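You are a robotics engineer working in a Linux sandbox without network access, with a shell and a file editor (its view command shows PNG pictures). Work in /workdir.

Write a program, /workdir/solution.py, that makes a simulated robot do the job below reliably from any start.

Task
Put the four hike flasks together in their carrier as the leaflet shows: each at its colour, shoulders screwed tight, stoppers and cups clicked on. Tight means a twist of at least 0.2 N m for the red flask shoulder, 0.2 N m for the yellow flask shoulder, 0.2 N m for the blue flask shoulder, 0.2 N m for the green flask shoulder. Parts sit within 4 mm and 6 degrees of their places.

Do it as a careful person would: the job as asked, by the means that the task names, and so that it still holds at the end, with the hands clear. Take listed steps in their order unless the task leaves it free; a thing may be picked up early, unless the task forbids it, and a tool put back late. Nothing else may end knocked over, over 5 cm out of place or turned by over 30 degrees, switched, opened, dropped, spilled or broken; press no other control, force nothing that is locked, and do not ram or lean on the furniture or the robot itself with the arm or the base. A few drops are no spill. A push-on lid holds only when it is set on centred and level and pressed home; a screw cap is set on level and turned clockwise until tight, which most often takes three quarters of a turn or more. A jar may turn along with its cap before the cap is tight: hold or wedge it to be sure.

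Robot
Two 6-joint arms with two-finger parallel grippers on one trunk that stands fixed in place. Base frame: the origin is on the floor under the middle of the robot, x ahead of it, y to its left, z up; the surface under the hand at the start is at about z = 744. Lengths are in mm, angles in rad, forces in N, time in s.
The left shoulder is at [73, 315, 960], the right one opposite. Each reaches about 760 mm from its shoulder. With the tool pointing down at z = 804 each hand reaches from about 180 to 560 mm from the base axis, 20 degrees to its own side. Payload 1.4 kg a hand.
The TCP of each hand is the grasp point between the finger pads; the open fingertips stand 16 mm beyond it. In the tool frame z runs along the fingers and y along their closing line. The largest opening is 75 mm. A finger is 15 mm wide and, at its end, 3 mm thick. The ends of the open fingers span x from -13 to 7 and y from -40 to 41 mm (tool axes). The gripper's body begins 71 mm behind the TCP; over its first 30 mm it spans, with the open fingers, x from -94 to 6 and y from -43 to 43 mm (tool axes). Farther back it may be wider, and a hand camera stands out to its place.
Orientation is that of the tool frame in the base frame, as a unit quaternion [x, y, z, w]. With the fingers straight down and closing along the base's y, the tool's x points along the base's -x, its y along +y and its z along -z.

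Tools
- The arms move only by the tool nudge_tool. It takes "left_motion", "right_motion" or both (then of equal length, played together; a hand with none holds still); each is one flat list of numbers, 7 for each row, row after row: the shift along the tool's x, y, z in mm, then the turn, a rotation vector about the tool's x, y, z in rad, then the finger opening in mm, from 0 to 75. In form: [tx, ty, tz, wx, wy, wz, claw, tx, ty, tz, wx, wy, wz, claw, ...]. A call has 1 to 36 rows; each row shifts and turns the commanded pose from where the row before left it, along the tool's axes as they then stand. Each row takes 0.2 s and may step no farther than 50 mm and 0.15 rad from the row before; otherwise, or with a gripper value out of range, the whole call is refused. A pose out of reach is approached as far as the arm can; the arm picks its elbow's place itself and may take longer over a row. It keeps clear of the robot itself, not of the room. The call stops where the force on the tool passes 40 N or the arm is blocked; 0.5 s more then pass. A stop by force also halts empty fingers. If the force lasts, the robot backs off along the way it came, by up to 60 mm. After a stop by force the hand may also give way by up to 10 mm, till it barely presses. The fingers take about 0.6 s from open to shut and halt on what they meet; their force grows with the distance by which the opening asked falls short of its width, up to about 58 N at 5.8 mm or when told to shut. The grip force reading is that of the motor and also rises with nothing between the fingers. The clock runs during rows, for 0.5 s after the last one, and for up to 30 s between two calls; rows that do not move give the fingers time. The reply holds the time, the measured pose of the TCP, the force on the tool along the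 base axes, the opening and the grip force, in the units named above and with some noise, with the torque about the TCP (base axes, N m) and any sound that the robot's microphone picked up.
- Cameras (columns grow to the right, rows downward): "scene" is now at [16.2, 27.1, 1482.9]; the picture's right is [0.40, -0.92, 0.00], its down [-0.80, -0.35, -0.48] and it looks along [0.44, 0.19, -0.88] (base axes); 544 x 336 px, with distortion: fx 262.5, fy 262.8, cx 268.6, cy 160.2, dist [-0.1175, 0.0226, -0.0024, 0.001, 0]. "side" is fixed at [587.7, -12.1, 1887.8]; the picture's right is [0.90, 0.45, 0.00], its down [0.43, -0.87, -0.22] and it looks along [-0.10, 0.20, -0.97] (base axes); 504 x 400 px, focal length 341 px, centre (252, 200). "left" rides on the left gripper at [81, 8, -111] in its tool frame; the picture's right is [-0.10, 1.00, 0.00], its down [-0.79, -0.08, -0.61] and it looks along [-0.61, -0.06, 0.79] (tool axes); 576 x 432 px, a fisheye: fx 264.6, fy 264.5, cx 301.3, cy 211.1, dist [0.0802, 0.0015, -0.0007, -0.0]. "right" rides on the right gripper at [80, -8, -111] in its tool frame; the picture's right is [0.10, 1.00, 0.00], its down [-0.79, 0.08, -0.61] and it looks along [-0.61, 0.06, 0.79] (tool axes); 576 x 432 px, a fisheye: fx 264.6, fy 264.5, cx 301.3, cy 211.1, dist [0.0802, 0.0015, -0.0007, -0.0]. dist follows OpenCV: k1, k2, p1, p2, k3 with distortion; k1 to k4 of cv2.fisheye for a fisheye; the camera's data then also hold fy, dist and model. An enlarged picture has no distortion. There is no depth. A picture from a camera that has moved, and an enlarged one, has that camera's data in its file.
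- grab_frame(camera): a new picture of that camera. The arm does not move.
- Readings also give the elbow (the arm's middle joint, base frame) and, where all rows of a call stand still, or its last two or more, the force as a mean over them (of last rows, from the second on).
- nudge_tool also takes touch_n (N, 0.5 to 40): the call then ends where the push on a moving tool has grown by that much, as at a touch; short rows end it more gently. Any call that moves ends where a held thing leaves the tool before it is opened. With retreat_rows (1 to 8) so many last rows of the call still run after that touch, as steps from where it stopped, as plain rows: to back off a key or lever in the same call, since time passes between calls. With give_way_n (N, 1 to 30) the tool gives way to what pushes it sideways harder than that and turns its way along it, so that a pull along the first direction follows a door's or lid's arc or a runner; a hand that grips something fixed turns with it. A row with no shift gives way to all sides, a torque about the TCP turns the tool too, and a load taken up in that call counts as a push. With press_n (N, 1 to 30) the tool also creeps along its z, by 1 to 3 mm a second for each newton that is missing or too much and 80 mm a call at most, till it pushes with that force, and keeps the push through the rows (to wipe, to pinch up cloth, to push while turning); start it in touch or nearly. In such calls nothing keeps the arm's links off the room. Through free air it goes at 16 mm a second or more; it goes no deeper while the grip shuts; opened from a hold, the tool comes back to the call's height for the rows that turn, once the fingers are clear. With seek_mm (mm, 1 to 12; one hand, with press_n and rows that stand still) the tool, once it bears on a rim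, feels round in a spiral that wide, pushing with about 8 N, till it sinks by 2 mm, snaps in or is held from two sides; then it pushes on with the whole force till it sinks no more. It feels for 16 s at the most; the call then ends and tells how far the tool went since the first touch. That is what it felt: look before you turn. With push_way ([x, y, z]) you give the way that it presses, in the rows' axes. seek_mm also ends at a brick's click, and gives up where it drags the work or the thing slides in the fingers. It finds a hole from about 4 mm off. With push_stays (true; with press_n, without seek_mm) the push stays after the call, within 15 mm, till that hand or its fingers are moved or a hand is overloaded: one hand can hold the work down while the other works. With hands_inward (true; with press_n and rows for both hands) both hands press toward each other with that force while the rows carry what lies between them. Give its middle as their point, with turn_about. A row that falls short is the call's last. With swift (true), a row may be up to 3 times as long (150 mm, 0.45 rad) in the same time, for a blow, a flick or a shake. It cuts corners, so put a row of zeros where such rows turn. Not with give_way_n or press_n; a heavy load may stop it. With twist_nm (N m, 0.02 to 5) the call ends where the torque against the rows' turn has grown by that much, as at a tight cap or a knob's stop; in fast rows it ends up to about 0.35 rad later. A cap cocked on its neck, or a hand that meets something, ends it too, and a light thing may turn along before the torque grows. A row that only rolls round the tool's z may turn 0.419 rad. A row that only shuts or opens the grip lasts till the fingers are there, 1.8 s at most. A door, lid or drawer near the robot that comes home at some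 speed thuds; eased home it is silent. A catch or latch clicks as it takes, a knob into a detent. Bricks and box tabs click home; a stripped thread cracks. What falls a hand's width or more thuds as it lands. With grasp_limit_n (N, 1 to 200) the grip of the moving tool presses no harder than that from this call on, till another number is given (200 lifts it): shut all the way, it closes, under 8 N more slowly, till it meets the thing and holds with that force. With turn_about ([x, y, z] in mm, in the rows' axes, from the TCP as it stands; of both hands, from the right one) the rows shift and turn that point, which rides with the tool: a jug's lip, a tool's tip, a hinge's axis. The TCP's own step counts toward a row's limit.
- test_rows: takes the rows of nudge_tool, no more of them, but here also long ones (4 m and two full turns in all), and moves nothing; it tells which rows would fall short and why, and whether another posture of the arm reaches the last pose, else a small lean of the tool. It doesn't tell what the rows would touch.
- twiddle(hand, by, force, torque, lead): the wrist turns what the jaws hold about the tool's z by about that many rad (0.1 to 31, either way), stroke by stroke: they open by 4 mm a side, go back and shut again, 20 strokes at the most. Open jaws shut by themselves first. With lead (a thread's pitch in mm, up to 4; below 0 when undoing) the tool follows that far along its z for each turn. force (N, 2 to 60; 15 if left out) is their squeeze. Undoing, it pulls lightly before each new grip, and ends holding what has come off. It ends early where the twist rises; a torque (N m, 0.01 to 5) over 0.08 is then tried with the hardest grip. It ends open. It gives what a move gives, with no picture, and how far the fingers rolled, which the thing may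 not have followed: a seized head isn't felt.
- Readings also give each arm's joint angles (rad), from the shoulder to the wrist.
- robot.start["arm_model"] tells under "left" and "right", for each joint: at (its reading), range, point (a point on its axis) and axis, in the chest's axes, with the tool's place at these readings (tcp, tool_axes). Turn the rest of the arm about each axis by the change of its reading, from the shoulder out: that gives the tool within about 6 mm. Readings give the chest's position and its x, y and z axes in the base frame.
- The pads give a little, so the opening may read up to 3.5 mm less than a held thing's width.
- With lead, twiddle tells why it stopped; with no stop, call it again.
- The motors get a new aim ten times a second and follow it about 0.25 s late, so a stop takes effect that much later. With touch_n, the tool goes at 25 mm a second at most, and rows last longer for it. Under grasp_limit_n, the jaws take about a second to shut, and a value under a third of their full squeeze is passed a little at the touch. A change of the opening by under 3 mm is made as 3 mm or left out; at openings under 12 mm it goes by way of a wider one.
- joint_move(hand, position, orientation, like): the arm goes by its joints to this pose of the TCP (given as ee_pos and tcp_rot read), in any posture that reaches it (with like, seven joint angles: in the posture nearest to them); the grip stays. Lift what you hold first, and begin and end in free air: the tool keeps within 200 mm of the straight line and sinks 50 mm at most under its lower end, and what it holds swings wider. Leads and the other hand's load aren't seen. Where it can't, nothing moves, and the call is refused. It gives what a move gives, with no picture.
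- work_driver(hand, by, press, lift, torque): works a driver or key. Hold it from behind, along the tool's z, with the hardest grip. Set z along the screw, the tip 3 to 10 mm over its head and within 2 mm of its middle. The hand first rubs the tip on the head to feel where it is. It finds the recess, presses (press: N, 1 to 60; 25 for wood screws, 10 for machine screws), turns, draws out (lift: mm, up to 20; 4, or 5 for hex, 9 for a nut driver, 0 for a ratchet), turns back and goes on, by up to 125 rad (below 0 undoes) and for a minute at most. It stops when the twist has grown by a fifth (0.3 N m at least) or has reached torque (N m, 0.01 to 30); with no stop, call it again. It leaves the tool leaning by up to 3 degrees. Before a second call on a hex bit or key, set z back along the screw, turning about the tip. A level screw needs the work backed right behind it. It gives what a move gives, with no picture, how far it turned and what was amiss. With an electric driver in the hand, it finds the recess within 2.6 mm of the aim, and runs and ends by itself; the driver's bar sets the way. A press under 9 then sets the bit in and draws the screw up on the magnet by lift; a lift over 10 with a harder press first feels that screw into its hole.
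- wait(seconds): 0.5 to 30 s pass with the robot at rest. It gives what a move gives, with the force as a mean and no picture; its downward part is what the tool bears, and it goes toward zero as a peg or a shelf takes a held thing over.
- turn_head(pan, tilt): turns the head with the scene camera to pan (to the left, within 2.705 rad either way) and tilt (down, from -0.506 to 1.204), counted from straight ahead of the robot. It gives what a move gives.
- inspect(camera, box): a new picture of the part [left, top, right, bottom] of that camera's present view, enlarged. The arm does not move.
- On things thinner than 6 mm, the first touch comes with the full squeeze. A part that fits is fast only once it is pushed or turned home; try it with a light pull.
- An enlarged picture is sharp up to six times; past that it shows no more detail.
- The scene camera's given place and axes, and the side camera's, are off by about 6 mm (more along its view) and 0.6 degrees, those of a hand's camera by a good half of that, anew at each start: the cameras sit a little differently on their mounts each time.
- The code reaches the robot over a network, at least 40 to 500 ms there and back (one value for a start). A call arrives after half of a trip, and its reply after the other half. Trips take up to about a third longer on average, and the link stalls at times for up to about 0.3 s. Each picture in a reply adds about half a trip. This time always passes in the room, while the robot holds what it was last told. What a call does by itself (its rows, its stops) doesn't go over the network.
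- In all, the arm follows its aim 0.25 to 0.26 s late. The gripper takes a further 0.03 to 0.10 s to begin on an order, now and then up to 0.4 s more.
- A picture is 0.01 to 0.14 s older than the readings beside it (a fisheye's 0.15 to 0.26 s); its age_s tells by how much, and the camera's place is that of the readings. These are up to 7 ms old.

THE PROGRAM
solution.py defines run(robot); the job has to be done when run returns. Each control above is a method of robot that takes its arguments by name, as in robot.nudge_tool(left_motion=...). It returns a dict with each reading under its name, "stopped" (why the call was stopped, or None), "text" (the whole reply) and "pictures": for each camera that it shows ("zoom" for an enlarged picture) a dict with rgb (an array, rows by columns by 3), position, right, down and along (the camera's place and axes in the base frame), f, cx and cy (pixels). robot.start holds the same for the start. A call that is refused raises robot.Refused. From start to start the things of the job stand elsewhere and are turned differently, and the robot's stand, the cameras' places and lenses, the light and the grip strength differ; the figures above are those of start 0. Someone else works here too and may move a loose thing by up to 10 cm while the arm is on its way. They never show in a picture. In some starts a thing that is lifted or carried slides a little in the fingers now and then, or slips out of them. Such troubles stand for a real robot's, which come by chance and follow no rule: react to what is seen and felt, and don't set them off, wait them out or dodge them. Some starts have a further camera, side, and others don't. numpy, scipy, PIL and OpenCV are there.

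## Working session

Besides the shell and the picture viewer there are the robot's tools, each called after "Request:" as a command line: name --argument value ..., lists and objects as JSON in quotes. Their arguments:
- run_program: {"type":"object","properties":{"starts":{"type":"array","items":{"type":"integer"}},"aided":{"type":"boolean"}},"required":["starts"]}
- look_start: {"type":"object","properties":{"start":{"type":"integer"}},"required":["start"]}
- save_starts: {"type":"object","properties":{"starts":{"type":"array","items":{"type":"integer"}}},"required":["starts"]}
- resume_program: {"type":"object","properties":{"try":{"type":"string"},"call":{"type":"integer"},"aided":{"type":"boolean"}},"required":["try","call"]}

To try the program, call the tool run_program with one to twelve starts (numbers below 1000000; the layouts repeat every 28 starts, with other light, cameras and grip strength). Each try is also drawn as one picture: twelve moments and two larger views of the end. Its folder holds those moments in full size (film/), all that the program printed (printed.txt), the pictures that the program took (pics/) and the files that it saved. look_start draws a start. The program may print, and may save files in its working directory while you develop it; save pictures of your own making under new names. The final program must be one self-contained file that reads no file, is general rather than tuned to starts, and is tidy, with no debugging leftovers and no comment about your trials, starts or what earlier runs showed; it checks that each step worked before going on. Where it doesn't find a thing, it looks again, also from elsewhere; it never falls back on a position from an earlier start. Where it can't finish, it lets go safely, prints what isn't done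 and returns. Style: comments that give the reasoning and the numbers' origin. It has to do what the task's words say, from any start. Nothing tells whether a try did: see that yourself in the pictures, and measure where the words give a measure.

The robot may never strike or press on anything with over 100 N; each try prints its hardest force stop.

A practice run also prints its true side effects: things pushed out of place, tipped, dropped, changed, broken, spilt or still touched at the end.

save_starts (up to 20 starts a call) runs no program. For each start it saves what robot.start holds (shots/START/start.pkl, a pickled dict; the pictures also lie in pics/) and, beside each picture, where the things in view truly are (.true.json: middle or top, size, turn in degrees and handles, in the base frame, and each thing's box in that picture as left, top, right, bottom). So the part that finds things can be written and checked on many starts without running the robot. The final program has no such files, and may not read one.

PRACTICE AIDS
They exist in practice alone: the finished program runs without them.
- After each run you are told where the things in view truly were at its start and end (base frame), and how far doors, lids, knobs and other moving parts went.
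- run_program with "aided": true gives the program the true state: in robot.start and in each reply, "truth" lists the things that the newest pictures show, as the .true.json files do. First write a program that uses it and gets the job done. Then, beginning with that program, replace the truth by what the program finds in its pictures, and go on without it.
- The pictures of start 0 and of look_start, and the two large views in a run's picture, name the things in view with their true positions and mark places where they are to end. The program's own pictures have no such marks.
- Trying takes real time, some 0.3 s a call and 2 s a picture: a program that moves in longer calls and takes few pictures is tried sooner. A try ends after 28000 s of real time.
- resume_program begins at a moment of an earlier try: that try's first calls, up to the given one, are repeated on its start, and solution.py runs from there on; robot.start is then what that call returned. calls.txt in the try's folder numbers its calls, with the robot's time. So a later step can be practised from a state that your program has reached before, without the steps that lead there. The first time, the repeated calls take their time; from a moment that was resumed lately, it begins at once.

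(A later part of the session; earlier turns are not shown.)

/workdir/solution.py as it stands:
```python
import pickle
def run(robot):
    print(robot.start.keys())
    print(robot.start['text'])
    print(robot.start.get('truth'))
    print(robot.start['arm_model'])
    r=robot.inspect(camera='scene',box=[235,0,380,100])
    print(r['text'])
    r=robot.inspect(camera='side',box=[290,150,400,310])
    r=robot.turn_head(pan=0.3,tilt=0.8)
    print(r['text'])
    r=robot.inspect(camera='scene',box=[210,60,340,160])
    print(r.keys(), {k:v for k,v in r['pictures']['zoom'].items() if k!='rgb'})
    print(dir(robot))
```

View /workdir/pics/all_scene.png

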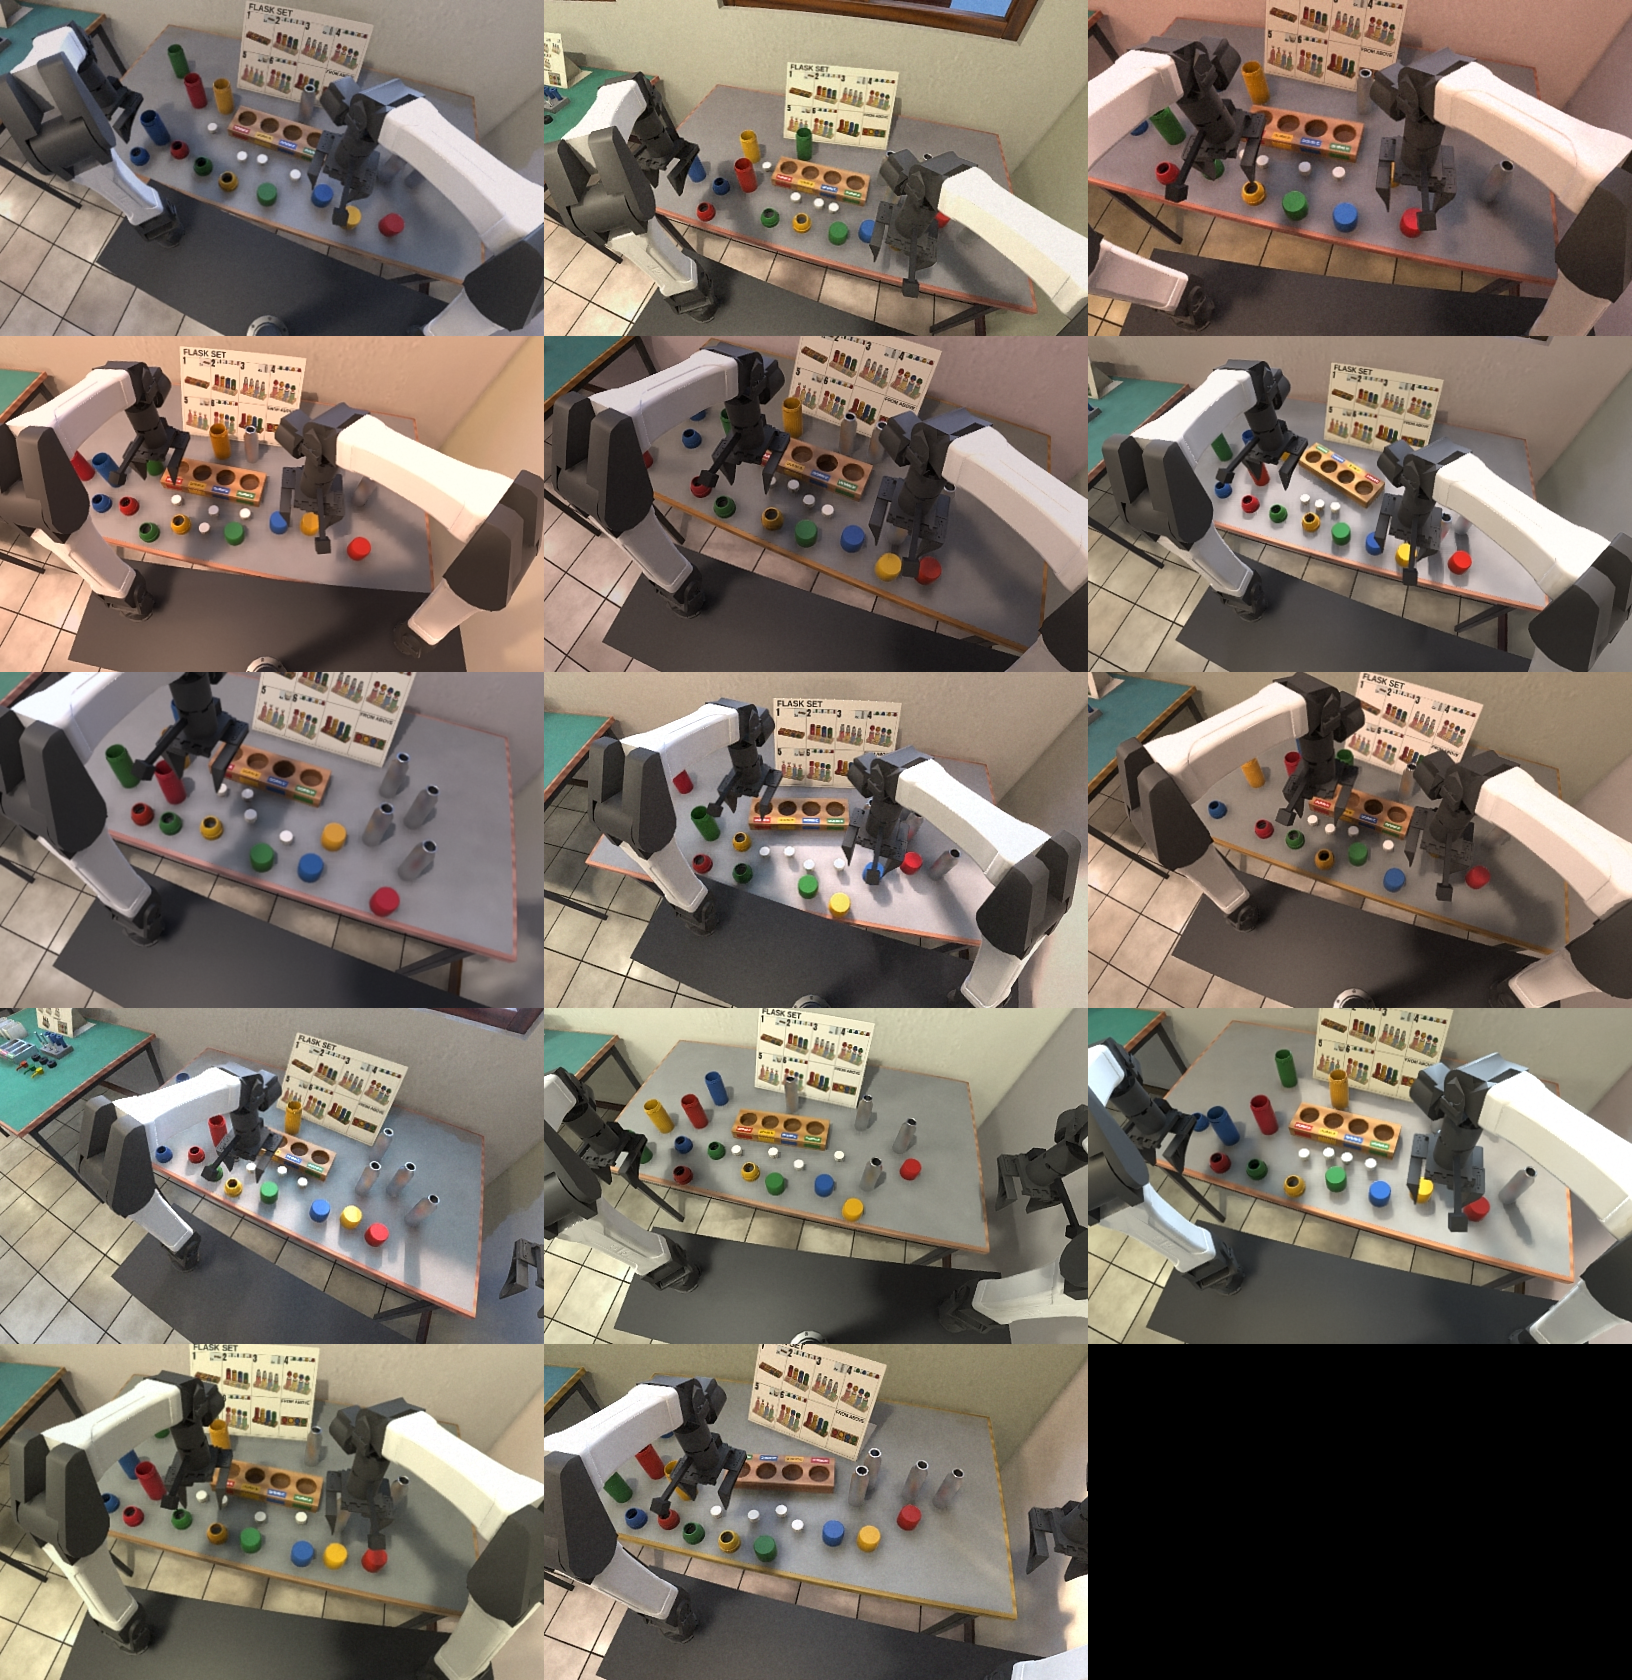

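```bash
cd /workdir; python - <<'EOF'
import pickle, numpy as np, cv2, json, glob, scipy
print(np.__version__, cv2.__version__, scipy.__version__)
ims=[]
for s in range(14):
    d=pickle.load(open(f'shots/{s}/start.pkl','rb'))
    im=d['pictures']['side']['rgb']
    ims.append(im)
    T={}
    for f in glob.glob(f'shots/{s}/pics/*.true.json'):
        for t in json.load(open(f))['things']:
            T[(t['name'],tuple(t['centre']))]=t
    print(s,len(T))
    seen=set()
    for k,t in sorted(T.items()):
        n=t['name'].split()[-1]
        if n not in seen: print('   ',n,t['size'],t['foot_top_z'], t['yaw'] if n=='carrier' else '',end=';')
        seen.add(n)
    print()
    print('   ',' '.join(f"{t['name'].replace('flask ','')}({t['centre'][0]:.0f},{t['centre'][1]:.0f})" for k,t in sorted(T.items(), key=lambda kt:kt[0][0].split()[-1])))
ims+= [ims[0]*0]*2
g=np.vstack([np.hstack(ims[i*4:i*4+4]) for i in range(4)])
cv2.imwrite('pics/all_side.png',g[:,:,::-1])
EOF
python -c "
import importlib.metadata as m
print([ (d.name,d.version) for d in m.distributions()])"
```

```text
2.3.5 4.12.0 1.16.1
0 16
    case [60.0, 60.0, 125.0] [744.0, 870.0] ;    shoulder [60.0, 60.0, 40.0] [744.0, 784.0] ;    carrier [330.0, 108.0, 40.0] [744.0, 784.0] -88.0;    liner [46.0, 46.0, 146.0] [744.0, 890.0] ;    stopper [32.0, 31.0, 30.0] [744.0, 775.0] ;    cup [60.0, 60.0, 47.0] [744.0, 791.0] ;
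    carrier(492,189) red case(518,518) yellow case(533,414) blue case(328,557) green case(625,663) red cup(332,-217) yellow cup(307,-98) liner(502,-258) liner(607,141) liner(491,-172) liner(509,-71) red shoulder(311,469) yellow shoulder(275,269) blue shoulder(236,580) stopper(426,406) stopper(365,265)
1 16
    case [60.0, 60.0, 125.0] [732.0, 857.0] ;    shoulder [60.0, 60.0, 40.0] [732.0, 772.0] ;    carrier [330.0, 108.0, 40.0] [732.0, 772.0] -86.0;    liner [46.0, 46.0, 146.0] [732.0, 878.0] ;    stopper [32.0, 31.0, 30.0] [732.0, 762.0] ;    cup [60.0, 60.0, 47.0] [732.0, 779.0] ;
    carrier(565,193) red case(468,427) yellow case(592,478) blue case(442,631) green case(672,293) red cup(552,-221) yellow cup(433,-103) liner(649,-17) liner(512,-311) liner(679,-133) liner(540,-53) red shoulder(319,510) yellow shoulder(391,196) blue shoulder(426,517) stopper(559,399) stopper(469,248)
2 16
    case [60.0, 60.0, 125.0] [747.0, 872.0] ;    shoulder [60.0, 60.0, 40.0] [747.0, 787.0] ;    carrier [330.0, 108.0, 40.0] [747.0, 787.0] -95.0;    liner [46.0, 46.0, 146.0] [747.0, 893.0] ;    stopper [32.0, 31.0, 30.0] [747.0, 777.0] ;    cup [60.0, 60.0, 47.0] [747.0, 794.0] ;
    carrier(557,217) red case(529,473) yellow case(689,380) blue case(722,535) green case(509,587) red cup(328,-98) yellow cup(456,-39) liner(434,-285) liner(675,-194) liner(678,-102) liner(680,57) red shoulder(383,551) yellow shoulder(360,300) blue shoulder(528,726) stopper(462,351) stopper(448,298)
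3 16
    case [60.0, 60.0, 125.0] [740.0, 865.0] ;    shoulder [60.0, 60.0, 40.0] [740.0, 780.0] ;    carrier [330.0, 108.0, 40.0] [740.0, 780.0] -96.0;    liner [46.0, 46.0, 146.0] [740.0, 886.0] ;    stopper [32.0, 31.0, 30.0] [740.0, 770.0] ;    cup [60.0, 60.0, 47.0] [740.0, 787.0] ;
    carrier(477,232) red case(462,704) yellow case(606,231) blue case(449,574) green case(511,452) red cup(295,-231) yellow cup(358,-88) liner(596,123) liner(517,-139) liner(445,-41) liner(468,-243) red shoulder(354,490) yellow shoulder(315,302) blue shoulder(352,588) stopper(389,333) stopper(307,223)
4 16
    case [60.0, 60.0, 125.0] [745.0, 870.0] ;    shoulder [60.0, 60.0, 40.0] [745.0, 785.0] ;    carrier [330.0, 108.0, 40.0] [745.0, 785.0] -95.0;    liner [46.0, 46.0, 146.0] [745.0, 891.0] ;    stopper [32.0, 31.0, 30.0] [745.0, 775.0] ;    cup [60.0, 60.0, 47.0] [745.0, 792.0] ;
    carrier(538,193) red case(391,705) yellow case(656,300) blue case(628,645) green case(563,456) red cup(321,-175) yellow cup(301,-82) liner(633,28) liner(493,-166) liner(636,120) liner(395,-84) red shoulder(365,477) yellow shoulder(337,241) blue shoulder(517,599) stopper(440,288) stopper(449,221)
5 16
    case [60.0, 60.0, 125.0] [739.0, 864.0] ;    shoulder [60.0, 60.0, 40.0] [739.0, 779.0] ;    carrier [330.0, 108.0, 40.0] [739.0, 779.0] 72.0;    liner [46.0, 46.0, 146.0] [739.0, 885.0] ;    stopper [32.0, 31.0, 30.0] [739.0, 769.0] ;    cup [60.0, 60.0, 47.0] [739.0, 786.0] ;
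    carrier(587,303) red case(470,572) yellow case(614,540) blue case(568,652) green case(527,790) red cup(388,-162) yellow cup(358,-5) liner(516,-152) liner(477,7) liner(444,-76) liner(697,-3) red shoulder(356,546) yellow shoulder(366,314) blue shoulder(373,679) stopper(437,368) stopper(434,311)
6 16
    case [60.0, 60.0, 125.0] [735.0, 860.0] ;    shoulder [60.0, 60.0, 40.0] [735.0, 775.0] ;    carrier [330.0, 108.0, 40.0] [735.0, 775.0] -90.0;    liner [46.0, 46.0, 146.0] [735.0, 881.0] ;    stopper [32.0, 31.0, 30.0] [735.0, 765.0] ;    cup [60.0, 60.0, 47.0] [735.0, 782.0] ;
    carrier(584,264) red case(419,478) yellow case(529,529) blue case(652,573) green case(417,634) red cup(330,-126) yellow cup(448,33) liner(658,-65) liner(490,-57) liner(584,-149) liner(432,-164) red shoulder(326,528) yellow shoulder(360,333) blue shoulder(273,669) stopper(475,361) stopper(485,286)
7 16
    case [60.0, 60.0, 125.0] [735.0, 860.0] ;    shoulder [60.0, 60.0, 40.0] [735.0, 775.0] ;    carrier [330.0, 108.0, 40.0] [735.0, 775.0] -73.0;    liner [46.0, 46.0, 146.0] [735.0, 881.0] ;    stopper [32.0, 31.0, 30.0] [735.0, 765.0] ;    cup [60.0, 60.0, 47.0] [735.0, 782.0] ;
    carrier(493,217) red case(485,675) yellow case(636,503) blue case(231,630) green case(337,476) red cup(425,-171) yellow cup(233,7) liner(521,-142) liner(516,-8) liner(612,-124) liner(422,-253) red shoulder(226,446) yellow shoulder(336,360) blue shoulder(189,532) stopper(321,270) stopper(346,197)
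8 16
    case [60.0, 60.0, 125.0] [746.0, 871.0] ;    shoulder [60.0, 60.0, 40.0] [746.0, 786.0] ;    carrier [330.0, 108.0, 40.0] [746.0, 786.0] -94.0;    liner [46.0, 46.0, 146.0] [746.0, 892.0] ;    stopper [32.0, 31.0, 30.0] [746.0, 776.0] ;    cup [60.0, 60.0, 47.0] [746.0, 793.0] ;
    carrier(501,144) red case(562,397) yellow case(518,546) blue case(678,410) green case(622,238) red cup(369,-252) yellow cup(436,-123) liner(625,-232) liner(546,-152) liner(614,17) liner(510,-293) red shoulder(339,423) yellow shoulder(298,198) blue shoulder(359,618) stopper(411,280) stopper(397,214)
9 16
    case [60.0, 60.0, 125.0] [749.0, 874.0] ;    shoulder [60.0, 60.0, 40.0] [749.0, 789.0] ;    carrier [330.0, 108.0, 40.0] [749.0, 789.0] -87.0;    liner [46.0, 46.0, 146.0] [749.0, 895.0] ;    stopper [32.0, 31.0, 30.0] [749.0, 779.0] ;    cup [60.0, 60.0, 47.0] [749.0, 796.0] ;
    carrier(557,277) red case(474,515) yellow case(672,317) blue case(602,789) green case(658,586) red cup(407,-104) yellow cup(421,-16) liner(543,-13) liner(518,-193) liner(595,-107) liner(697,-11) red shoulder(375,554) yellow shoulder(331,359) blue shoulder(314,661) stopper(437,421) stopper(424,347)
10 16
    case [60.0, 60.0, 125.0] [737.0, 862.0] ;    shoulder [60.0, 60.0, 40.0] [737.0, 777.0] ;    carrier [330.0, 108.0, 40.0] [737.0, 777.0] -92.0;    liner [46.0, 46.0, 146.0] [737.0, 883.0] ;    stopper [32.0, 31.0, 30.0] [737.0, 767.0] ;    cup [60.0, 60.0, 47.0] [737.0, 784.0] ;
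    carrier(594,191) red case(597,504) yellow case(560,631) blue case(718,463) green case(422,658) red cup(487,-257) yellow cup(323,-77) liner(713,172) liner(579,-226) liner(660,-89) liner(420,-118) red shoulder(368,479) yellow shoulder(411,258) blue shoulder(484,525) stopper(482,323) stopper(454,105)
11 16
    case [60.0, 60.0, 125.0] [741.0, 866.0] ;    shoulder [60.0, 60.0, 40.0] [741.0, 781.0] ;    carrier [330.0, 108.0, 40.0] [741.0, 781.0] -94.0;    liner [46.0, 46.0, 146.0] [741.0, 887.0] ;    stopper [32.0, 31.0, 30.0] [741.0, 771.0] ;    cup [60.0, 60.0, 47.0] [741.0, 788.0] ;
    carrier(564,183) red case(532,427) yellow case(686,232) blue case(465,535) green case(745,436) red cup(386,-225) yellow cup(408,-72) liner(654,-99) liner(513,-95) liner(449,-315) liner(773,-224) red shoulder(367,520) yellow shoulder(345,274) blue shoulder(496,666) stopper(448,277) stopper(466,207)
12 16
    case [60.0, 60.0, 125.0] [741.0, 866.0] ;    shoulder [60.0, 60.0, 40.0] [741.0, 781.0] ;    carrier [330.0, 108.0, 40.0] [741.0, 781.0] -96.0;    liner [46.0, 46.0, 146.0] [741.0, 887.0] ;    stopper [32.0, 31.0, 30.0] [741.0, 771.0] ;    cup [60.0, 60.0, 47.0] [741.0, 788.0] ;
    carrier(558,103) red case(488,442) yellow case(686,276) blue case(555,546) green case(747,523) red cup(354,-219) yellow cup(348,-113) liner(534,-269) liner(685,-25) liner(650,-222) liner(453,-117) red shoulder(389,482) yellow shoulder(373,216) blue shoulder(422,579) stopper(484,291) stopper(478,225)
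13 16
    case [60.0, 60.0, 125.0] [735.0, 861.0] ;    shoulder [60.0, 60.0, 40.0] [735.0, 775.0] ;    carrier [330.0, 108.0, 40.0] [735.0, 775.0] 100.0;    liner [46.0, 46.0, 146.0] [735.0, 881.0] ;    stopper [32.0, 31.0, 30.0] [735.0, 766.0] ;    cup [60.0, 60.0, 47.0] [735.0, 782.0] ;
    carrier(559,249) red case(481,648) yellow case(432,508) blue case(654,709) green case(374,714) red cup(489,-148) yellow cup(398,-45) liner(590,-17) liner(523,8) liner(575,-240) liner(579,-145) red shoulder(328,520) yellow shoulder(306,319) blue shoulder(306,620) stopper(381,386) stopper(394,277)
[('opencv-python-headless', '4.12.0.88'), ('PyOpenGL', '3.1.10'), ('scipy', '1.16.1'), ('pillow', '12.3.0'), ('fsspec', '2024.12.0'), ('numpy', '2.3.5'), ('absl-py', '2.2.2'), ('glfw', '2.10.0'), ('mujoco', '3.10.0'), ('etils', '1.12.0'), ('typing_extensions', '4.15.0'), ('importlib_resources', '6.4.4'), ('zipp', '3.21.0')]
```

```bash
mkdir -p /workdir/dev; cd /workdir; cat > dev/kin0.py <<'EOF'
import numpy as np, time, pickle
from scipy.spatial.transform import Rotation as Rot
def rotm(v): return Rot.from_rotvec(v).as_matrix()
def rotv(R): return Rot.from_matrix(R).as_rotvec()
def tool_R(az, tilt):
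    c,s=np.cos(az),np.sin(az); ca,sa=np.cos(tilt),np.sin(tilt)
    z=np.array([c*sa,s*sa,-ca]); y=np.array([-s,c,0]); x=np.cross(y,z)
    return np.column_stack([x,y,z])
J=[0,1,3,4,5,6]
class Kin:
    def __init__(s, start, hand):
        m=start['arm_model'][hand]
        C=np.array(start['chest axes']).T; c=np.array(start['chest position'])
        s.q0=np.array(m['at'])[J]; s.rng=np.array(m['range'])[J]
        s.pt=np.array(m['point'])[J]@C.T+c; s.ax=np.array(m['axis'])[J]@C.T
        s.ax/=np.linalg.norm(s.ax,axis=1)[:,None]
        s.p=C@np.array(m['tcp'])+c; s.R=Rot.from_matrix(C@np.array(m['tool_axes']).T).as_matrix()
    def fk(s,q,full=False):
        R=np.eye(3); t=np.zeros(3); P=[];A=[]
        for i in range(6):
            P.append(R@s.pt[i]+t); A.append(R@s.ax[i])
            Ri=rotm(s.ax[i]*(q[i]-s.q0[i])); t=t+R@(s.pt[i]-Ri@s.pt[i]); R=R@Ri
        if full: return R@s.p+t,R@s.R,np.array(P),np.array(A)
        return R@s.p+t,R@s.R
    def ik(s,p,R,q=None,n=60):
        q=s.q0.copy() if q is None else q.copy()
        for _ in range(n):
            pp,RR,P,A=s.fk(q,True)
            e=np.r_[p-pp,200*rotv(R@RR.T)]
            if np.abs(e).max()<0.05: return q,0
            Jm=np.vstack([np.cross(A,pp-P).T,200*A.T])
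            dq=np.linalg.solve(Jm.T@Jm+50*np.eye(6),Jm.T@e)
            dq*=min(1,0.4/np.abs(dq).max())
            q=np.clip(q+dq,s.rng[:,0],s.rng[:,1])
        return q,np.linalg.norm(e)
EOF
python - <<'EOF'
exec(open('dev/kin0.py').read())
np.set_printoptions(precision=3,suppress=True,linewidth=170)
d0=pickle.load(open('shots/0/start.pkl','rb'))
for h in ['left','right']:
    k=Kin(d0,h)
    for s in range(0,14,3):
        d=pickle.load(open(f'shots/{s}/start.pkl','rb'))
        q=np.array(d[h+'_joint angles'])[J]
        p,R=k.fk(q)
        print(h,s,q,p-d[h+'_ee_pos'],np.degrees(rotv(R@Rot.from_quat(d[h+'_tcp_rot']).as_matrix().T)))
    for s in (0,5):
        k=Kin(pickle.load(open(f'shots/{s}/start.pkl','rb')),h)
        p,R,P,A=k.fk(np.array([0,0,0,0,np.pi/2,0]),True); print(p);print(R);print(np.hstack([P,A]))
EOF
```

```text
left 0 [-0.88   0.059  1.808  1.271  1.581 -0.871] [-0.46   0.128  0.098] [ 0.071 -0.143  0.038]
left 3 [-0.002  0.192  1.663  1.279  1.581 -0.021] [ 0.059  0.006 -0.023] [ 0.01  -0.083 -0.075]
left 6 [0.04  0.093 1.541 1.504 1.557 0.035] [-0.104 -0.284 -0.216] [-0.002  0.055  0.036]
left 9 [0.11  0.007 1.841 1.292 1.573 0.106] [-0.176  0.066  0.208] [-0.005  0.012 -0.134]
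left 12 [0.281 0.232 1.604 1.302 1.56  0.281] [-0.449  0.265  0.149] [-0.085 -0.023  0.094]
[  63.893  299.98  1709.165]
[[ 1.  0.  0.]
 [-0.  1. -0.]
 [-0.  0.  1.]]
[[  59.86   299.988  919.       0.       0.      -1.   ]
 [  79.885  299.945  959.9      0.       1.       0.   ]
 [  79.839  299.945 1223.876    0.       1.      -0.   ]
 [  19.795  299.96  1468.881    0.       1.      -0.   ]
 [ -19.729  299.993 1542.878   -1.       0.       0.   ]
 [  19.818  299.929 1578.182    0.       0.      -1.   ]]
[  63.803  299.974 1709.009]
[[ 1. -0. -0.]
 [ 0.  1. -0.]
 [ 0.  0.  1.]]
[[  59.9    300.     918.9      0.       0.      -1.   ]
 [  79.911  299.938  959.8     -0.       1.       0.   ]
 [  79.891  300.018 1223.774   -0.       1.      -0.   ]
 [  19.922  299.925 1468.727   -0.       1.       0.   ]
 [ -19.635  300.028 1542.686   -1.      -0.       0.   ]
 [  19.906  300.021 1578.029    0.       0.      -1.   ]]
right 0 [0.829 0.407 1.363 1.37  1.576 0.815] [-0.164  0.088 -0.191] [-0.018  0.062 -0.017]
right 3 [0.775 0.293 1.539 1.309 1.573 0.761] [ 0.124 -0.272 -0.189] [-0.063  0.001 -0.016]
right 6 [-0.325  0.119  1.667  1.374  1.585 -0.316] [-0.079  0.014 -0.305] [0.021 0.106 0.048]
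right 9 [-0.293  0.124  1.726  1.311  1.583 -0.286] [-0.483 -0.039  0.001] [-0.007  0.115  0.047]
right 12 [0.576 0.326 1.482 1.326 1.56  0.565] [ 0.098 -0.071 -0.114] [ 0.073 -0.149  0.042]
[  63.72  -299.981 1709.302]
[[ 1.  0. -0.]
 [-0.  1.  0.]
 [ 0. -0.  1.]]
[[  59.74  -300.012  919.       0.       0.       1.   ]
 [  79.772 -299.974  959.9      0.       1.       0.   ]
 [  79.738 -299.947 1223.918    0.       1.      -0.   ]
 [  19.739 -300.005 1468.928    0.       1.      -0.   ]
 [ -19.765 -300.034 1542.997    1.      -0.       0.   ]
 [  19.728 -300.029 1578.229   -0.       0.       1.   ]]
[  63.884 -299.977 1709.037]
[[ 1. -0.  0.]
 [ 0.  1.  0.]
 [-0. -0.  1.]]
[[  59.9   -300.     918.9      0.       0.       1.   ]
 [  79.861 -299.997  959.8      0.       1.       0.   ]
 [  79.908 -300.009 1223.838    0.       1.       0.   ]
 [  19.947 -299.983 1468.788    0.       1.      -0.   ]
 [ -19.563 -299.96  1542.733    1.      -0.       0.   ]
 [  19.926 -299.974 1578.089    0.      -0.       1.   ]]
```

```bash
cd /workdir; cat dev/kin0.py > solution.py; cat >> solution.py <<'EOF'
np.set_printoptions(precision=2,suppress=True,linewidth=170)
def run(robot):
    S={'r':robot.start}
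    cmd={h:(np.array(robot.start[h+'_ee_pos']),Rot.from_quat(robot.start[h+'_tcp_rot']).as_matrix()) for h in ('left','right')}
    def go(h,p,R,w=75,**kw):
        p0,R0=cmd[h]; p=np.array(p,float); v=rotv(R0.T@R)
        n=int(max(1,np.ceil(np.linalg.norm(p-p0)/30),np.ceil(np.linalg.norm(v)/0.12)))
        rows=[]
        for i in range(n):
            Ri=R0@rotm(v*i/n)
            rows+=list(Ri.T@(p-p0)/n)+list(v/n)+[w]
        t0=time.time()
        r=robot.nudge_tool(**{h+'_motion':[float(x) for x in rows]},**kw)
        cmd[h]=(p,R)
        print('go',h,p,'n',n,'t',r['t'],'real %.1f'%(time.time()-t0),'err',np.array(r[h+'_ee_pos'])-p,np.degrees(rotv(Rot.from_quat(r[h+'_tcp_rot']).as_matrix()@R.T)),r['stopped'],r[h+'_wrist_force'],r[h+'_torque'],list(r['pictures']), len(r.get('truth',[])))
        return r
    def pic(c,box=None):
        t0=time.time()
        r=robot.grab_frame(camera=c) if box is None else robot.inspect(camera=c,box=box)
        print('pic',c,box,'real %.1f'%(time.time()-t0),[ (k,v['rgb'].shape,v['f'],v['cx'],v['cy']) for k,v in r['pictures'].items()],r['text'][:200],[t['name'] for t in r['truth']])
        return r
    r=go('right',[250,-300,1000],tool_R(0,0.3)); print(r['text'])
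    r=go('left',[300,500,1000],tool_R(0.3,0.5))
    for i in range(3): go('left',[300,500,1000],tool_R(0.3,0.5))
    for i in range(1,6): go('left',[300,500+2*i,1000],tool_R(0.3,0.5))
    for i in range(1,6): go('left',[300+2*i,510,1000],tool_R(0.3,0.5))
    for i in range(1,6): go('left',[310,510,1000-2*i],tool_R(0.3,0.5))
    go('left',[400,600,950],tool_R(0.6,0.3))
    pic('left')
    pic('left',[200,80,400,230])
    go('left',[400,300,950],tool_R(0,0.3))
    go('left',[380,280,830],tool_R(0,0.3))
    pic('left')
    pic('left',[200,80,400,230])
    go('left',[520,280,860],tool_R(0,0.0))
    pic('left')
    pic('left',[200,80,400,230])
    go('left',[300,500,1000],tool_R(0.3,0.5))
    go('left',[100,600,1000],tool_R(1.3,0.5))
    pic('scene')
    pic('scene',[220,100,330,168])
    pic('scene',[120,100,220,175])
    pic('scene',[200,140,300,205])
    pic('scene',[340,130,440,205])
EOF
```

```text
(no output)
```

Request:
run_program --starts '[0]' --aided true

```text
start 0: the program ran to its end; ended at 40 s after 37 calls; force stops 0; side effects: none; picture: runs/003_start0/film.png
truly, at the start (base frame, mm): flask carrier middle [492.0, 189.0, 764.0], turned -88.0 degrees; red flask case middle [518.0, 518.0, 807.0], turned 1.0 degrees; flask liner middle [502.0, -258.0, 817.0], turned 17.0 degrees; yellow flask case middle [533.0, 414.0, 807.0], turned 107.0 degrees; flask liner middle [607.0, 141.0, 817.0], turned 63.0 degrees; blue flask case middle [328.0, 557.0, 807.0], turned -89.0 degrees; flask liner middle [491.0, -172.0, 817.0], turned -16.0 degrees; green flask case middle [625.0, 663.0, 807.0], turned 148.0 degrees; flask liner middle [509.0, -71.0, 817.0], turned -71.0 degrees; red flask shoulder middle [311.0, 469.0, 764.0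], turned -5.0 degrees; flask stopper middle [426.0, 406.0, 759.0], turned 69.0 degrees; red flask cup middle [332.0, -217.0, 768.0], turned -93.0 degrees; yellow flask shoulder middle [275.0, 269.0, 764.0], turned 17.0 degrees; flask stopper middle [365.0, 265.0, 759.0], turned -75.0 degrees; yellow flask cup middle [307.0, -98.0, 768.0], turned 30.0 degrees; blue flask shoulder middle [236.0, 580.0, 764.0], turned -11.0 degrees
truly, at the end (base frame, mm): flask carrier middle [492.0, 189.0, 764.0], turned -88.0 degrees; red flask case middle [518.0, 518.0, 807.0], turned 1.0 degrees; flask liner middle [502.0, -258.0, 817.0], turned 17.0 degrees; yellow flask case middle [533.0, 414.0, 807.0], turned 107.0 degrees; flask liner middle [607.0, 141.0, 817.0], turned 63.0 degrees; blue flask case middle [328.0, 557.0, 807.0], turned -89.0 degrees; flask liner middle [491.0, -172.0, 817.0], turned -16.0 degrees; green flask case middle [625.0, 663.0, 807.0], turned 148.0 degrees; flask liner middle [509.0, -71.0, 817.0], turned -71.0 degrees; red flask shoulder middle [311.0, 469.0, 764.0], turned -5.0 degrees; flask stopper middle [426.0, 406.0, 759.0], turned 69.0 degrees; red flask cup middle [332.0, -217.0, 768.0], turned -93.0 degrees; yellow flask shoulder middle [275.0, 269.0, 764.0], turned 17.0 degrees; flask stopper middle [365.0, 265.0, 759.0], turned -75.0 degrees; yellow flask cup middle [307.0, -98.0, 768.0], turned 30.0 degrees; blue flask shoulder middle [236.0, 580.0, 764.0], turned -11.0 degrees
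ulder', 'flask stopper', 'red flask cup', 'yellow flask shoulder', 'flask stopper', 'yellow flask cup', 'blue flask shoulder']
go left [ 300.  500. 1000.] n 12 t 35.1 real 1.3 err [ 4.2  3.1 -1.5] [0.85 0.48 1.59] None [2.5, 1.8, 1.7] [0.09, -0.08, 0.1] [] 16
go left [ 100.  600. 1000.] n 9 t 37.8 real 1.3 err [-0.5 -9.  -4.4] [-1.37 -0.05 -1.32] None [-0.9, -5.5, -4.4] [-0.11, 0.01, -0.08] [] 16
pic scene None real 0.5 [('scene', (336, 544, 3), 262.5, 268.6, 160.2)] taken ['flask carrier', 'red flask case', 'flask liner', 'yellow flask case', 'flask liner', 'blue flask case', 'flask liner', 'green flask case', 'flask liner', 'red flask shoulder', 'flask stopper', 'red flask cup', 'yellow flask shoulder', 'flask stopper', 'yellow flask cup', 'blue flask shoulder']
pic scene [220, 100, 330, 168] real 0.4 [('zoom', (333, 544, 3), 1273.5, 240.4, 294.6)] 4.85 times; it has an f, cx and cy of its own ['flask carrier', 'red flask case', 'flask liner', 'yellow flask case', 'flask liner', 'blue flask case', 'flask liner', 'green flask case', 'flask liner', 'red flask shoulder', 'flask stopper', 'red flask cup', 'yellow flask shoulder', 'flask stopper', 'yellow flask cup', 'blue flask shoulder']
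pic scene [120, 100, 220, 175] real 0.4 [('zoom', (333, 544, 3), 1116.2, 706.6, 266.3)] 4.25 times; it has an f, cx and cy of its own ['flask carrier', 'red flask case', 'flask liner', 'yellow flask case', 'flask liner', 'blue flask case', 'flask liner', 'green flask case', 'flask liner', 'red flask shoulder', 'flask stopper', 'red flask cup', 'yellow flask shoulder', 'flask stopper', 'yellow flask cup', 'blue flask shoulder']
pic scene [200, 140, 300, 205] real 0.4 [('zoom', (333, 544, 3), 1328.1, 368.0, 102.9)] 5.06 times; it has an f, cx and cy of its own ['flask carrier', 'red flask case', 'flask liner', 'yellow flask case', 'flask liner', 'blue flask case', 'flask liner', 'green flask case', 'flask liner', 'red flask shoulder', 'flask stopper', 'red flask cup', 'yellow flask shoulder', 'flask stopper', 'yellow flask cup', 'blue flask shoulder']
pic scene [340, 130, 440, 205] real 0.4 [('zoom', (333, 544, 3), 1104.8, -260.3, 132.1)] 4.21 times; it has an f, cx and cy of its own ['flask carrier', 'red flask case', 'flask liner', 'yellow flask case', 'flask liner', 'blue flask case', 'flask liner', 'green flask case', 'flask liner', 'red flask shoulder', 'flask stopper', 'red flask cup', 'yellow flask shoulder', 'flask stopper', 'yellow flask cup', 'blue flask shoulder']
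```

```bash
cd /workdir; d=$(ls -d runs/* | tail -1); cut -c1-330 $d/printed.txt; ls $d/pics | tr '\n' ' '
```

```text
go right [ 250. -300. 1000.] n 10 t 2.7 real 1.3 err [1.6 0.9 3.6] [-0.64  0.05 -2.65] None [2.4, 0.7, 3.9] [0.01, 0.03, -0.08] [] 16
t: 2.7
left_ee_pos: [198.6, 522.7, 969.2]
left_tcp_rot: [-0.003, 1.0, 0.004, -0.004]
left_wrist_force: [0.2, -0.7, -0.2]
left_torque: [0.01, 0.01, -0.02]
left_width: 75.1
left_grip_force: 0.1
left_joint angles: [-0.878, 0.061, 0.0, 1.808, 1.271, 1.581, -0.871]
left_elbow: [83.0, 327.7, 1224.1]
right_ee_pos: [251.6, -299.1, 1003.6]
right_tcp_rot: [0.022, 0.989, -0.009, 0.149]
right_wrist_force: [2.4, 0.7, 3.9]
right_torque: [0.01, 0.03, -0.08]
right_width: 75.1
right_grip_force: 0.2
right_joint angles: [0.017, -0.41, 0.0, 2.046, 1.21, 1.6, 0.058]
right_elbow: [-25.1, -301.1, 1202.2]
right joints allow a turn about the tool's z of: [2.269, -2.269]
chest position: [-0.2, 0.0, 959.9]
chest axes: [[1.0, 0.0, 0.0], [0.0, 1.0, 0.0], [0.0, 0.0, 1.0]]
head pan, tilt: [0.412, 1.07]
go left [ 300.  500. 1000.] n 5 t 4.4 real 0.8 err [-8.3  2.2 -1.3] [-0.19  2.6  -1.24] None [3.2, 3.8, 3.1] [0.0, 0.16, 0.01] [] 16
go left [ 300.  500. 1000.] n 1 t 5.4 real 0.4 err [-3.1  3.9 -0.5] [-0.26  1.13 -0.12] None [3.3, 4.8, 3.5] [0.0, 0.15, -0.03] [] 16
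go left [ 300.  500. 1000.] n 1 t 6.3 real 0.6 err [-3.1  3.9 -0.5] [-0.26  1.13 -0.12] None [3.0, 4.6, 4.7] [0.0, 0.13, -0.04] [] 16
go left [ 300.  500. 1000.] n 1 t 7.2 real 0.4 err [-3.1  3.9 -0.5] [-0.26  1.13 -0.12] None [4.4, 3.8, 2.5] [-0.01, 0.11, -0.01] [] 16
go left [ 300.  502. 1000.] n 1 t 8.2 real 0.4 err [-2.7  2.4 -0.8] [-0.22  0.88 -0.11] None [2.5, 3.5, 3.3] [0.02, 0.12, -0.01] [] 16
go left [ 300.  504. 1000.] n 1 t 9.1 real 0.4 err [-2.5  0.8 -0.7] [-0.09  0.79 -0.09] None [3.5, 3.0, 3.7] [-0.02, 0.12, -0.01] [] 16
go left [ 300.  506. 1000.] n 1 t 10.1 real 0.4 err [-2.8 -0.7 -0.6] [-0.23  0.77 -0.01] None [1.0, 0.2, 0.9] [-0.01, 0.09, 0.06] [] 16
go left [ 300.  508. 1000.] n 1 t 11.1 real 0.4 err [-2.7 -2.7 -0.6] [-0.32  0.64 -0.04] None [-0.2, -1.1, -1.1] [-0.01, 0.1, 0.04] [] 16
go left [ 300.  510. 1000.] n 1 t 12.1 real 0.6 err [-1.9 -3.9 -0.3] [-0.08  0.53  0.03] None [0.3, -0.9, 0.6] [-0.03, 0.14, 0.03] [] 16
go left [ 302.  510. 1000.] n 1 t 13.0 real 0.4 err [-3.9 -3.8 -0.4] [-0.08  0.53  0.03] None [-1.6, -2.7, -1.0] [-0.01, 0.12, 0.03] [] 16
go left [ 304.  510. 1000.] n 1 t 13.9 real 0.4 err [-5.  -4.1 -0.3] [-0.04  0.43 -0.09] None [-2.7, -2.0, -0.7] [-0.04, 0.07, -0.01] [] 16
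go left [ 306.  510. 1000.] n 1 t 14.9 real 0.4 err [-6.5 -4.4 -2.3] [-0.27  0.65 -0.26] None [-3.5, -4.5, -2.2] [-0.01, 0.05, -0.07] [] 16
go left [ 308.  510. 1000.] n 1 t 15.8 real 0.4 err [-7.8 -3.9 -3.5] [-0.57  0.94 -0.19] None [-4.6, -3.7, -4.3] [-0.02, 0.09, -0.02] [] 16
go left [ 310.  510. 1000.] n 1 t 16.8 real 0.4 err [-8.4 -3.7 -2.7] [-0.55  0.83 -0.2 ] None [-4.3, -2.9, -2.6] [-0.07, 0.05, -0.05] [] 16
go left [310. 510. 998.] n 1 t 17.7 real 0.5 err [-6.4 -3.2 -0.3] [-0.39  0.49 -0.17] None [-3.4, -1.1, -0.9] [-0.06, 0.07, -0.05] [] 16
go left [310. 510. 996.] n 1 t 18.7 real 0.4 err [-4.7 -1.7  2.3] [ 0.04  0.08 -0.19] None [-3.2, -1.5, 0.5] [-0.09, 0.09, -0.08] [] 16
go left [310. 510. 994.] n 1 t 19.6 real 0.4 err [-3.5 -0.6  4.7] [ 0.3  -0.11 -0.15] None [-2.0, 0.6, 1.0] [-0.04, 0.1, -0.05] [] 16
go left [310. 510. 992.] n 1 t 20.7 real 0.4 err [-2.1  0.9  7. ] [ 0.63 -0.65 -0.2 ] None [-0.8, 1.2, 4.1] [-0.05, 0.08, -0.04] [] 16
go left [310. 510. 990.] n 1 t 21.6 real 0.4 err [-2.6  0.6  6.6] [ 0.61 -0.54 -0.2 ] None [-0.2, 1.2, 3.4] [-0.06, 0.09, -0.03] [] 16
go left [400. 600. 950.] n 5 t 23.6 real 0.8 err [-0.6  2.2  3.6] [ 0.75 -1.35 -0.69] None [-8.3, -6.3, -3.9] [0.06, -0.07, -0.1] [] 16
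pic left None real 1.2 [('left', (432, 576, 3), 264.6, 301.3, 211.1)] taken ['flask carrier', 'red flask case', 'flask liner', 'yellow flask case', 'flask liner', 'blue flask case', 'flask liner', 'green flask case', 'flask liner', 'red flask shoulder', 'flask stopper', 'red flask cup', 'yellow flask shoulder', 'flask stopper', 
pic left [200, 80, 400, 230] real 0.6 [('zoom', (576, 576, 3), 686.0, 291.8, 451.3)] 2.59 times; it has an f, cx and cy of its own ['flask carrier', 'red flask case', 'flask liner', 'yellow flask case', 'flask liner', 'blue flask case', 'flask liner', 'green flask case', 'flask liner', 'red flask shoulder', 'flask stopper', 'red
go left [400. 300. 950.] n 10 t 27.0 real 1.2 err [ 0.7  1.2 -1.8] [-0.69  0.98 -0.8 ] None [6.9, 0.6, 3.1] [0.05, 0.06, -0.09] [] 16
go left [380. 280. 830.] n 5 t 28.8 real 0.7 err [-5.5  0.2  7.6] [-0.37  1.2  -0.64] None [1.3, 0.8, 2.2] [-0.06, 0.1, -0.05] [] 16
pic left None real 0.9 [('left', (432, 576, 3), 264.6, 301.3, 211.1)] taken ['flask carrier', 'red flask case', 'flask liner', 'yellow flask case', 'flask liner', 'blue flask case', 'flask liner', 'green flask case', 'flask liner', 'red flask shoulder', 'flask stopper', 'red flask cup', 'yellow flask shoulder', 'flask stopper', 
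pic left [200, 80, 400, 230] real 0.7 [('zoom', (576, 576, 3), 686.0, 291.8, 451.3)] 2.59 times; it has an f, cx and cy of its own ['flask carrier', 'red flask case', 'flask liner', 'yellow flask case', 'flask liner', 'blue flask case', 'flask liner', 'green flask case', 'flask liner', 'red flask shoulder', 'flask stopper', 'red
go left [520. 280. 860.] n 5 t 31.2 real 0.8 err [22.  -2.2  6.9] [ 0.   -6.42  0.23] None [-6.4, -1.1, -0.2] [0.01, -0.08, 0.03] [] 16
pic left None real 0.7 [('left', (432, 576, 3), 264.6, 301.3, 211.1)] taken ['flask carrier', 'red flask case', 'flask liner', 'yellow flask case', 'flask liner', 'blue flask case', 'flask liner', 'green flask case', 'flask liner', 'red flask shoulder', 'flask stopper', 'red flask cup', 'yellow flask shoulder', 'flask stopper', 
pic left [200, 80, 400, 230] real 0.6 [('zoom', (576, 576, 3), 686.0, 291.8, 451.3)] 2.59 times; it has an f, cx and cy of its own ['flask carrier', 'red flask case', 'flask liner', 'yellow flask case', 'flask liner', 'blue flask case', 'flask liner', 'green flask case', 'flask liner', 'red flask shoulder', 'flask stopper', 'red
go left [ 300.  500. 1000.] n 12 t 35.1 real 1.3 err [ 4.2  3.1 -1.5] [0.85 0.48 1.59] None [2.5, 1.8, 1.7] [0.09, -0.08, 0.1] [] 16
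go left [ 100.  600. 1000.] n 9 t 37.8 real 1.3 err [-0.5 -9.  -4.4] [-1.37 -0.05 -1.32] None [-0.9, -5.5, -4.4] [-0.11, 0.01, -0.08] [] 16
pic scene None real 0.5 [('scene', (336, 544, 3), 262.5, 268.6, 160.2)] taken ['flask carrier', 'red flask case', 'flask liner', 'yellow flask case', 'flask liner', 'blue flask case', 'flask liner', 'green flask case', 'flask liner', 'red flask shoulder', 'flask stopper', 'red flask cup', 'yellow flask shoulder', 'flask stopper'
pic scene [220, 100, 330, 168] real 0.4 [('zoom', (333, 544, 3), 1273.5, 240.4, 294.6)] 4.85 times; it has an f, cx and cy of its own ['flask carrier', 'red flask case', 'flask liner', 'yellow flask case', 'flask liner', 'blue flask case', 'flask liner', 'green flask case', 'flask liner', 'red flask shoulder', 'flask stopper', '
pic scene [120, 100, 220, 175] real 0.4 [('zoom', (333, 544, 3), 1116.2, 706.6, 266.3)] 4.25 times; it has an f, cx and cy of its own ['flask carrier', 'red flask case', 'flask liner', 'yellow flask case', 'flask liner', 'blue flask case', 'flask liner', 'green flask case', 'flask liner', 'red flask shoulder', 'flask stopper', '
pic scene [200, 140, 300, 205] real 0.4 [('zoom', (333, 544, 3), 1328.1, 368.0, 102.9)] 5.06 times; it has an f, cx and cy of its own ['flask carrier', 'red flask case', 'flask liner', 'yellow flask case', 'flask liner', 'blue flask case', 'flask liner', 'green flask case', 'flask liner', 'red flask shoulder', 'flask stopper', '
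pic scene [340, 130, 440, 205] real 0.4 [('zoom', (333, 544, 3), 1104.8, -260.3, 132.1)] 4.21 times; it has an f, cx and cy of its own ['flask carrier', 'red flask case', 'flask liner', 'yellow flask case', 'flask liner', 'blue flask case', 'flask liner', 'green flask case', 'flask liner', 'red flask shoulder', 'flask stopper', 
000_left.json 000_left.png 000_right.json 000_right.png 000_scene.json 000_scene.png 000_side.json 000_side.png 026_left.json 026_left.png 027_zoom.json 027_zoom.png 031_left.json 031_left.png 032_zoom.json 032_zoom.png 034_left.json 034_left.png 035_zoom.json 035_zoom.png 039_scene.json 039_scene.png 040_zoom.json 040_zoom.png 041_zoom.json 041_zoom.png 042_zoom.json 042_zoom.png 043_zoom.json 043_zoom.png 
```

```bash
cd /workdir; cat > dev/mont.py <<'EOF'
import sys,cv2,numpy as np
# usage: mont.py out cols scale files...
out,cols,sc=sys.argv[1],int(sys.argv[2]),float(sys.argv[3])
ims=[cv2.imread(f) for f in sys.argv[4:]]
ims=[cv2.resize(i,None,fx=sc,fy=sc,interpolation=cv2.INTER_AREA if sc<1 else cv2.INTER_CUBIC) for i in ims]
for i,f in zip(ims,sys.argv[4:]): cv2.putText(i,f.split('/')[-1][:-4],(3,12),0,0.45,(0,255,255),1)
H=max(i.shape[0] for i in ims);W=max(i.shape[1] for i in ims)
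ims=[cv2.copyMakeBorder(i,0,H-i.shape[0],0,W-i.shape[1],cv2.BORDER_CONSTANT) for i in ims]
while len(ims)%cols: ims.append(ims[0]*0)
cv2.imwrite(out,np.vstack([np.hstack(ims[i:i+cols]) for i in range(0,len(ims),cols)]))
EOF
P=runs/003_start0/pics; python dev/mont.py pics/m.png 3 1 $P/026_left.png $P/031_left.png $P/034_left.png $P/027_zoom.png $P/032_zoom.png $P/035_zoom.png;  python dev/mont.py pics/m2.png 2 1.3 $P/04[0-3]_zoom.png
```

```text
(no output)
```

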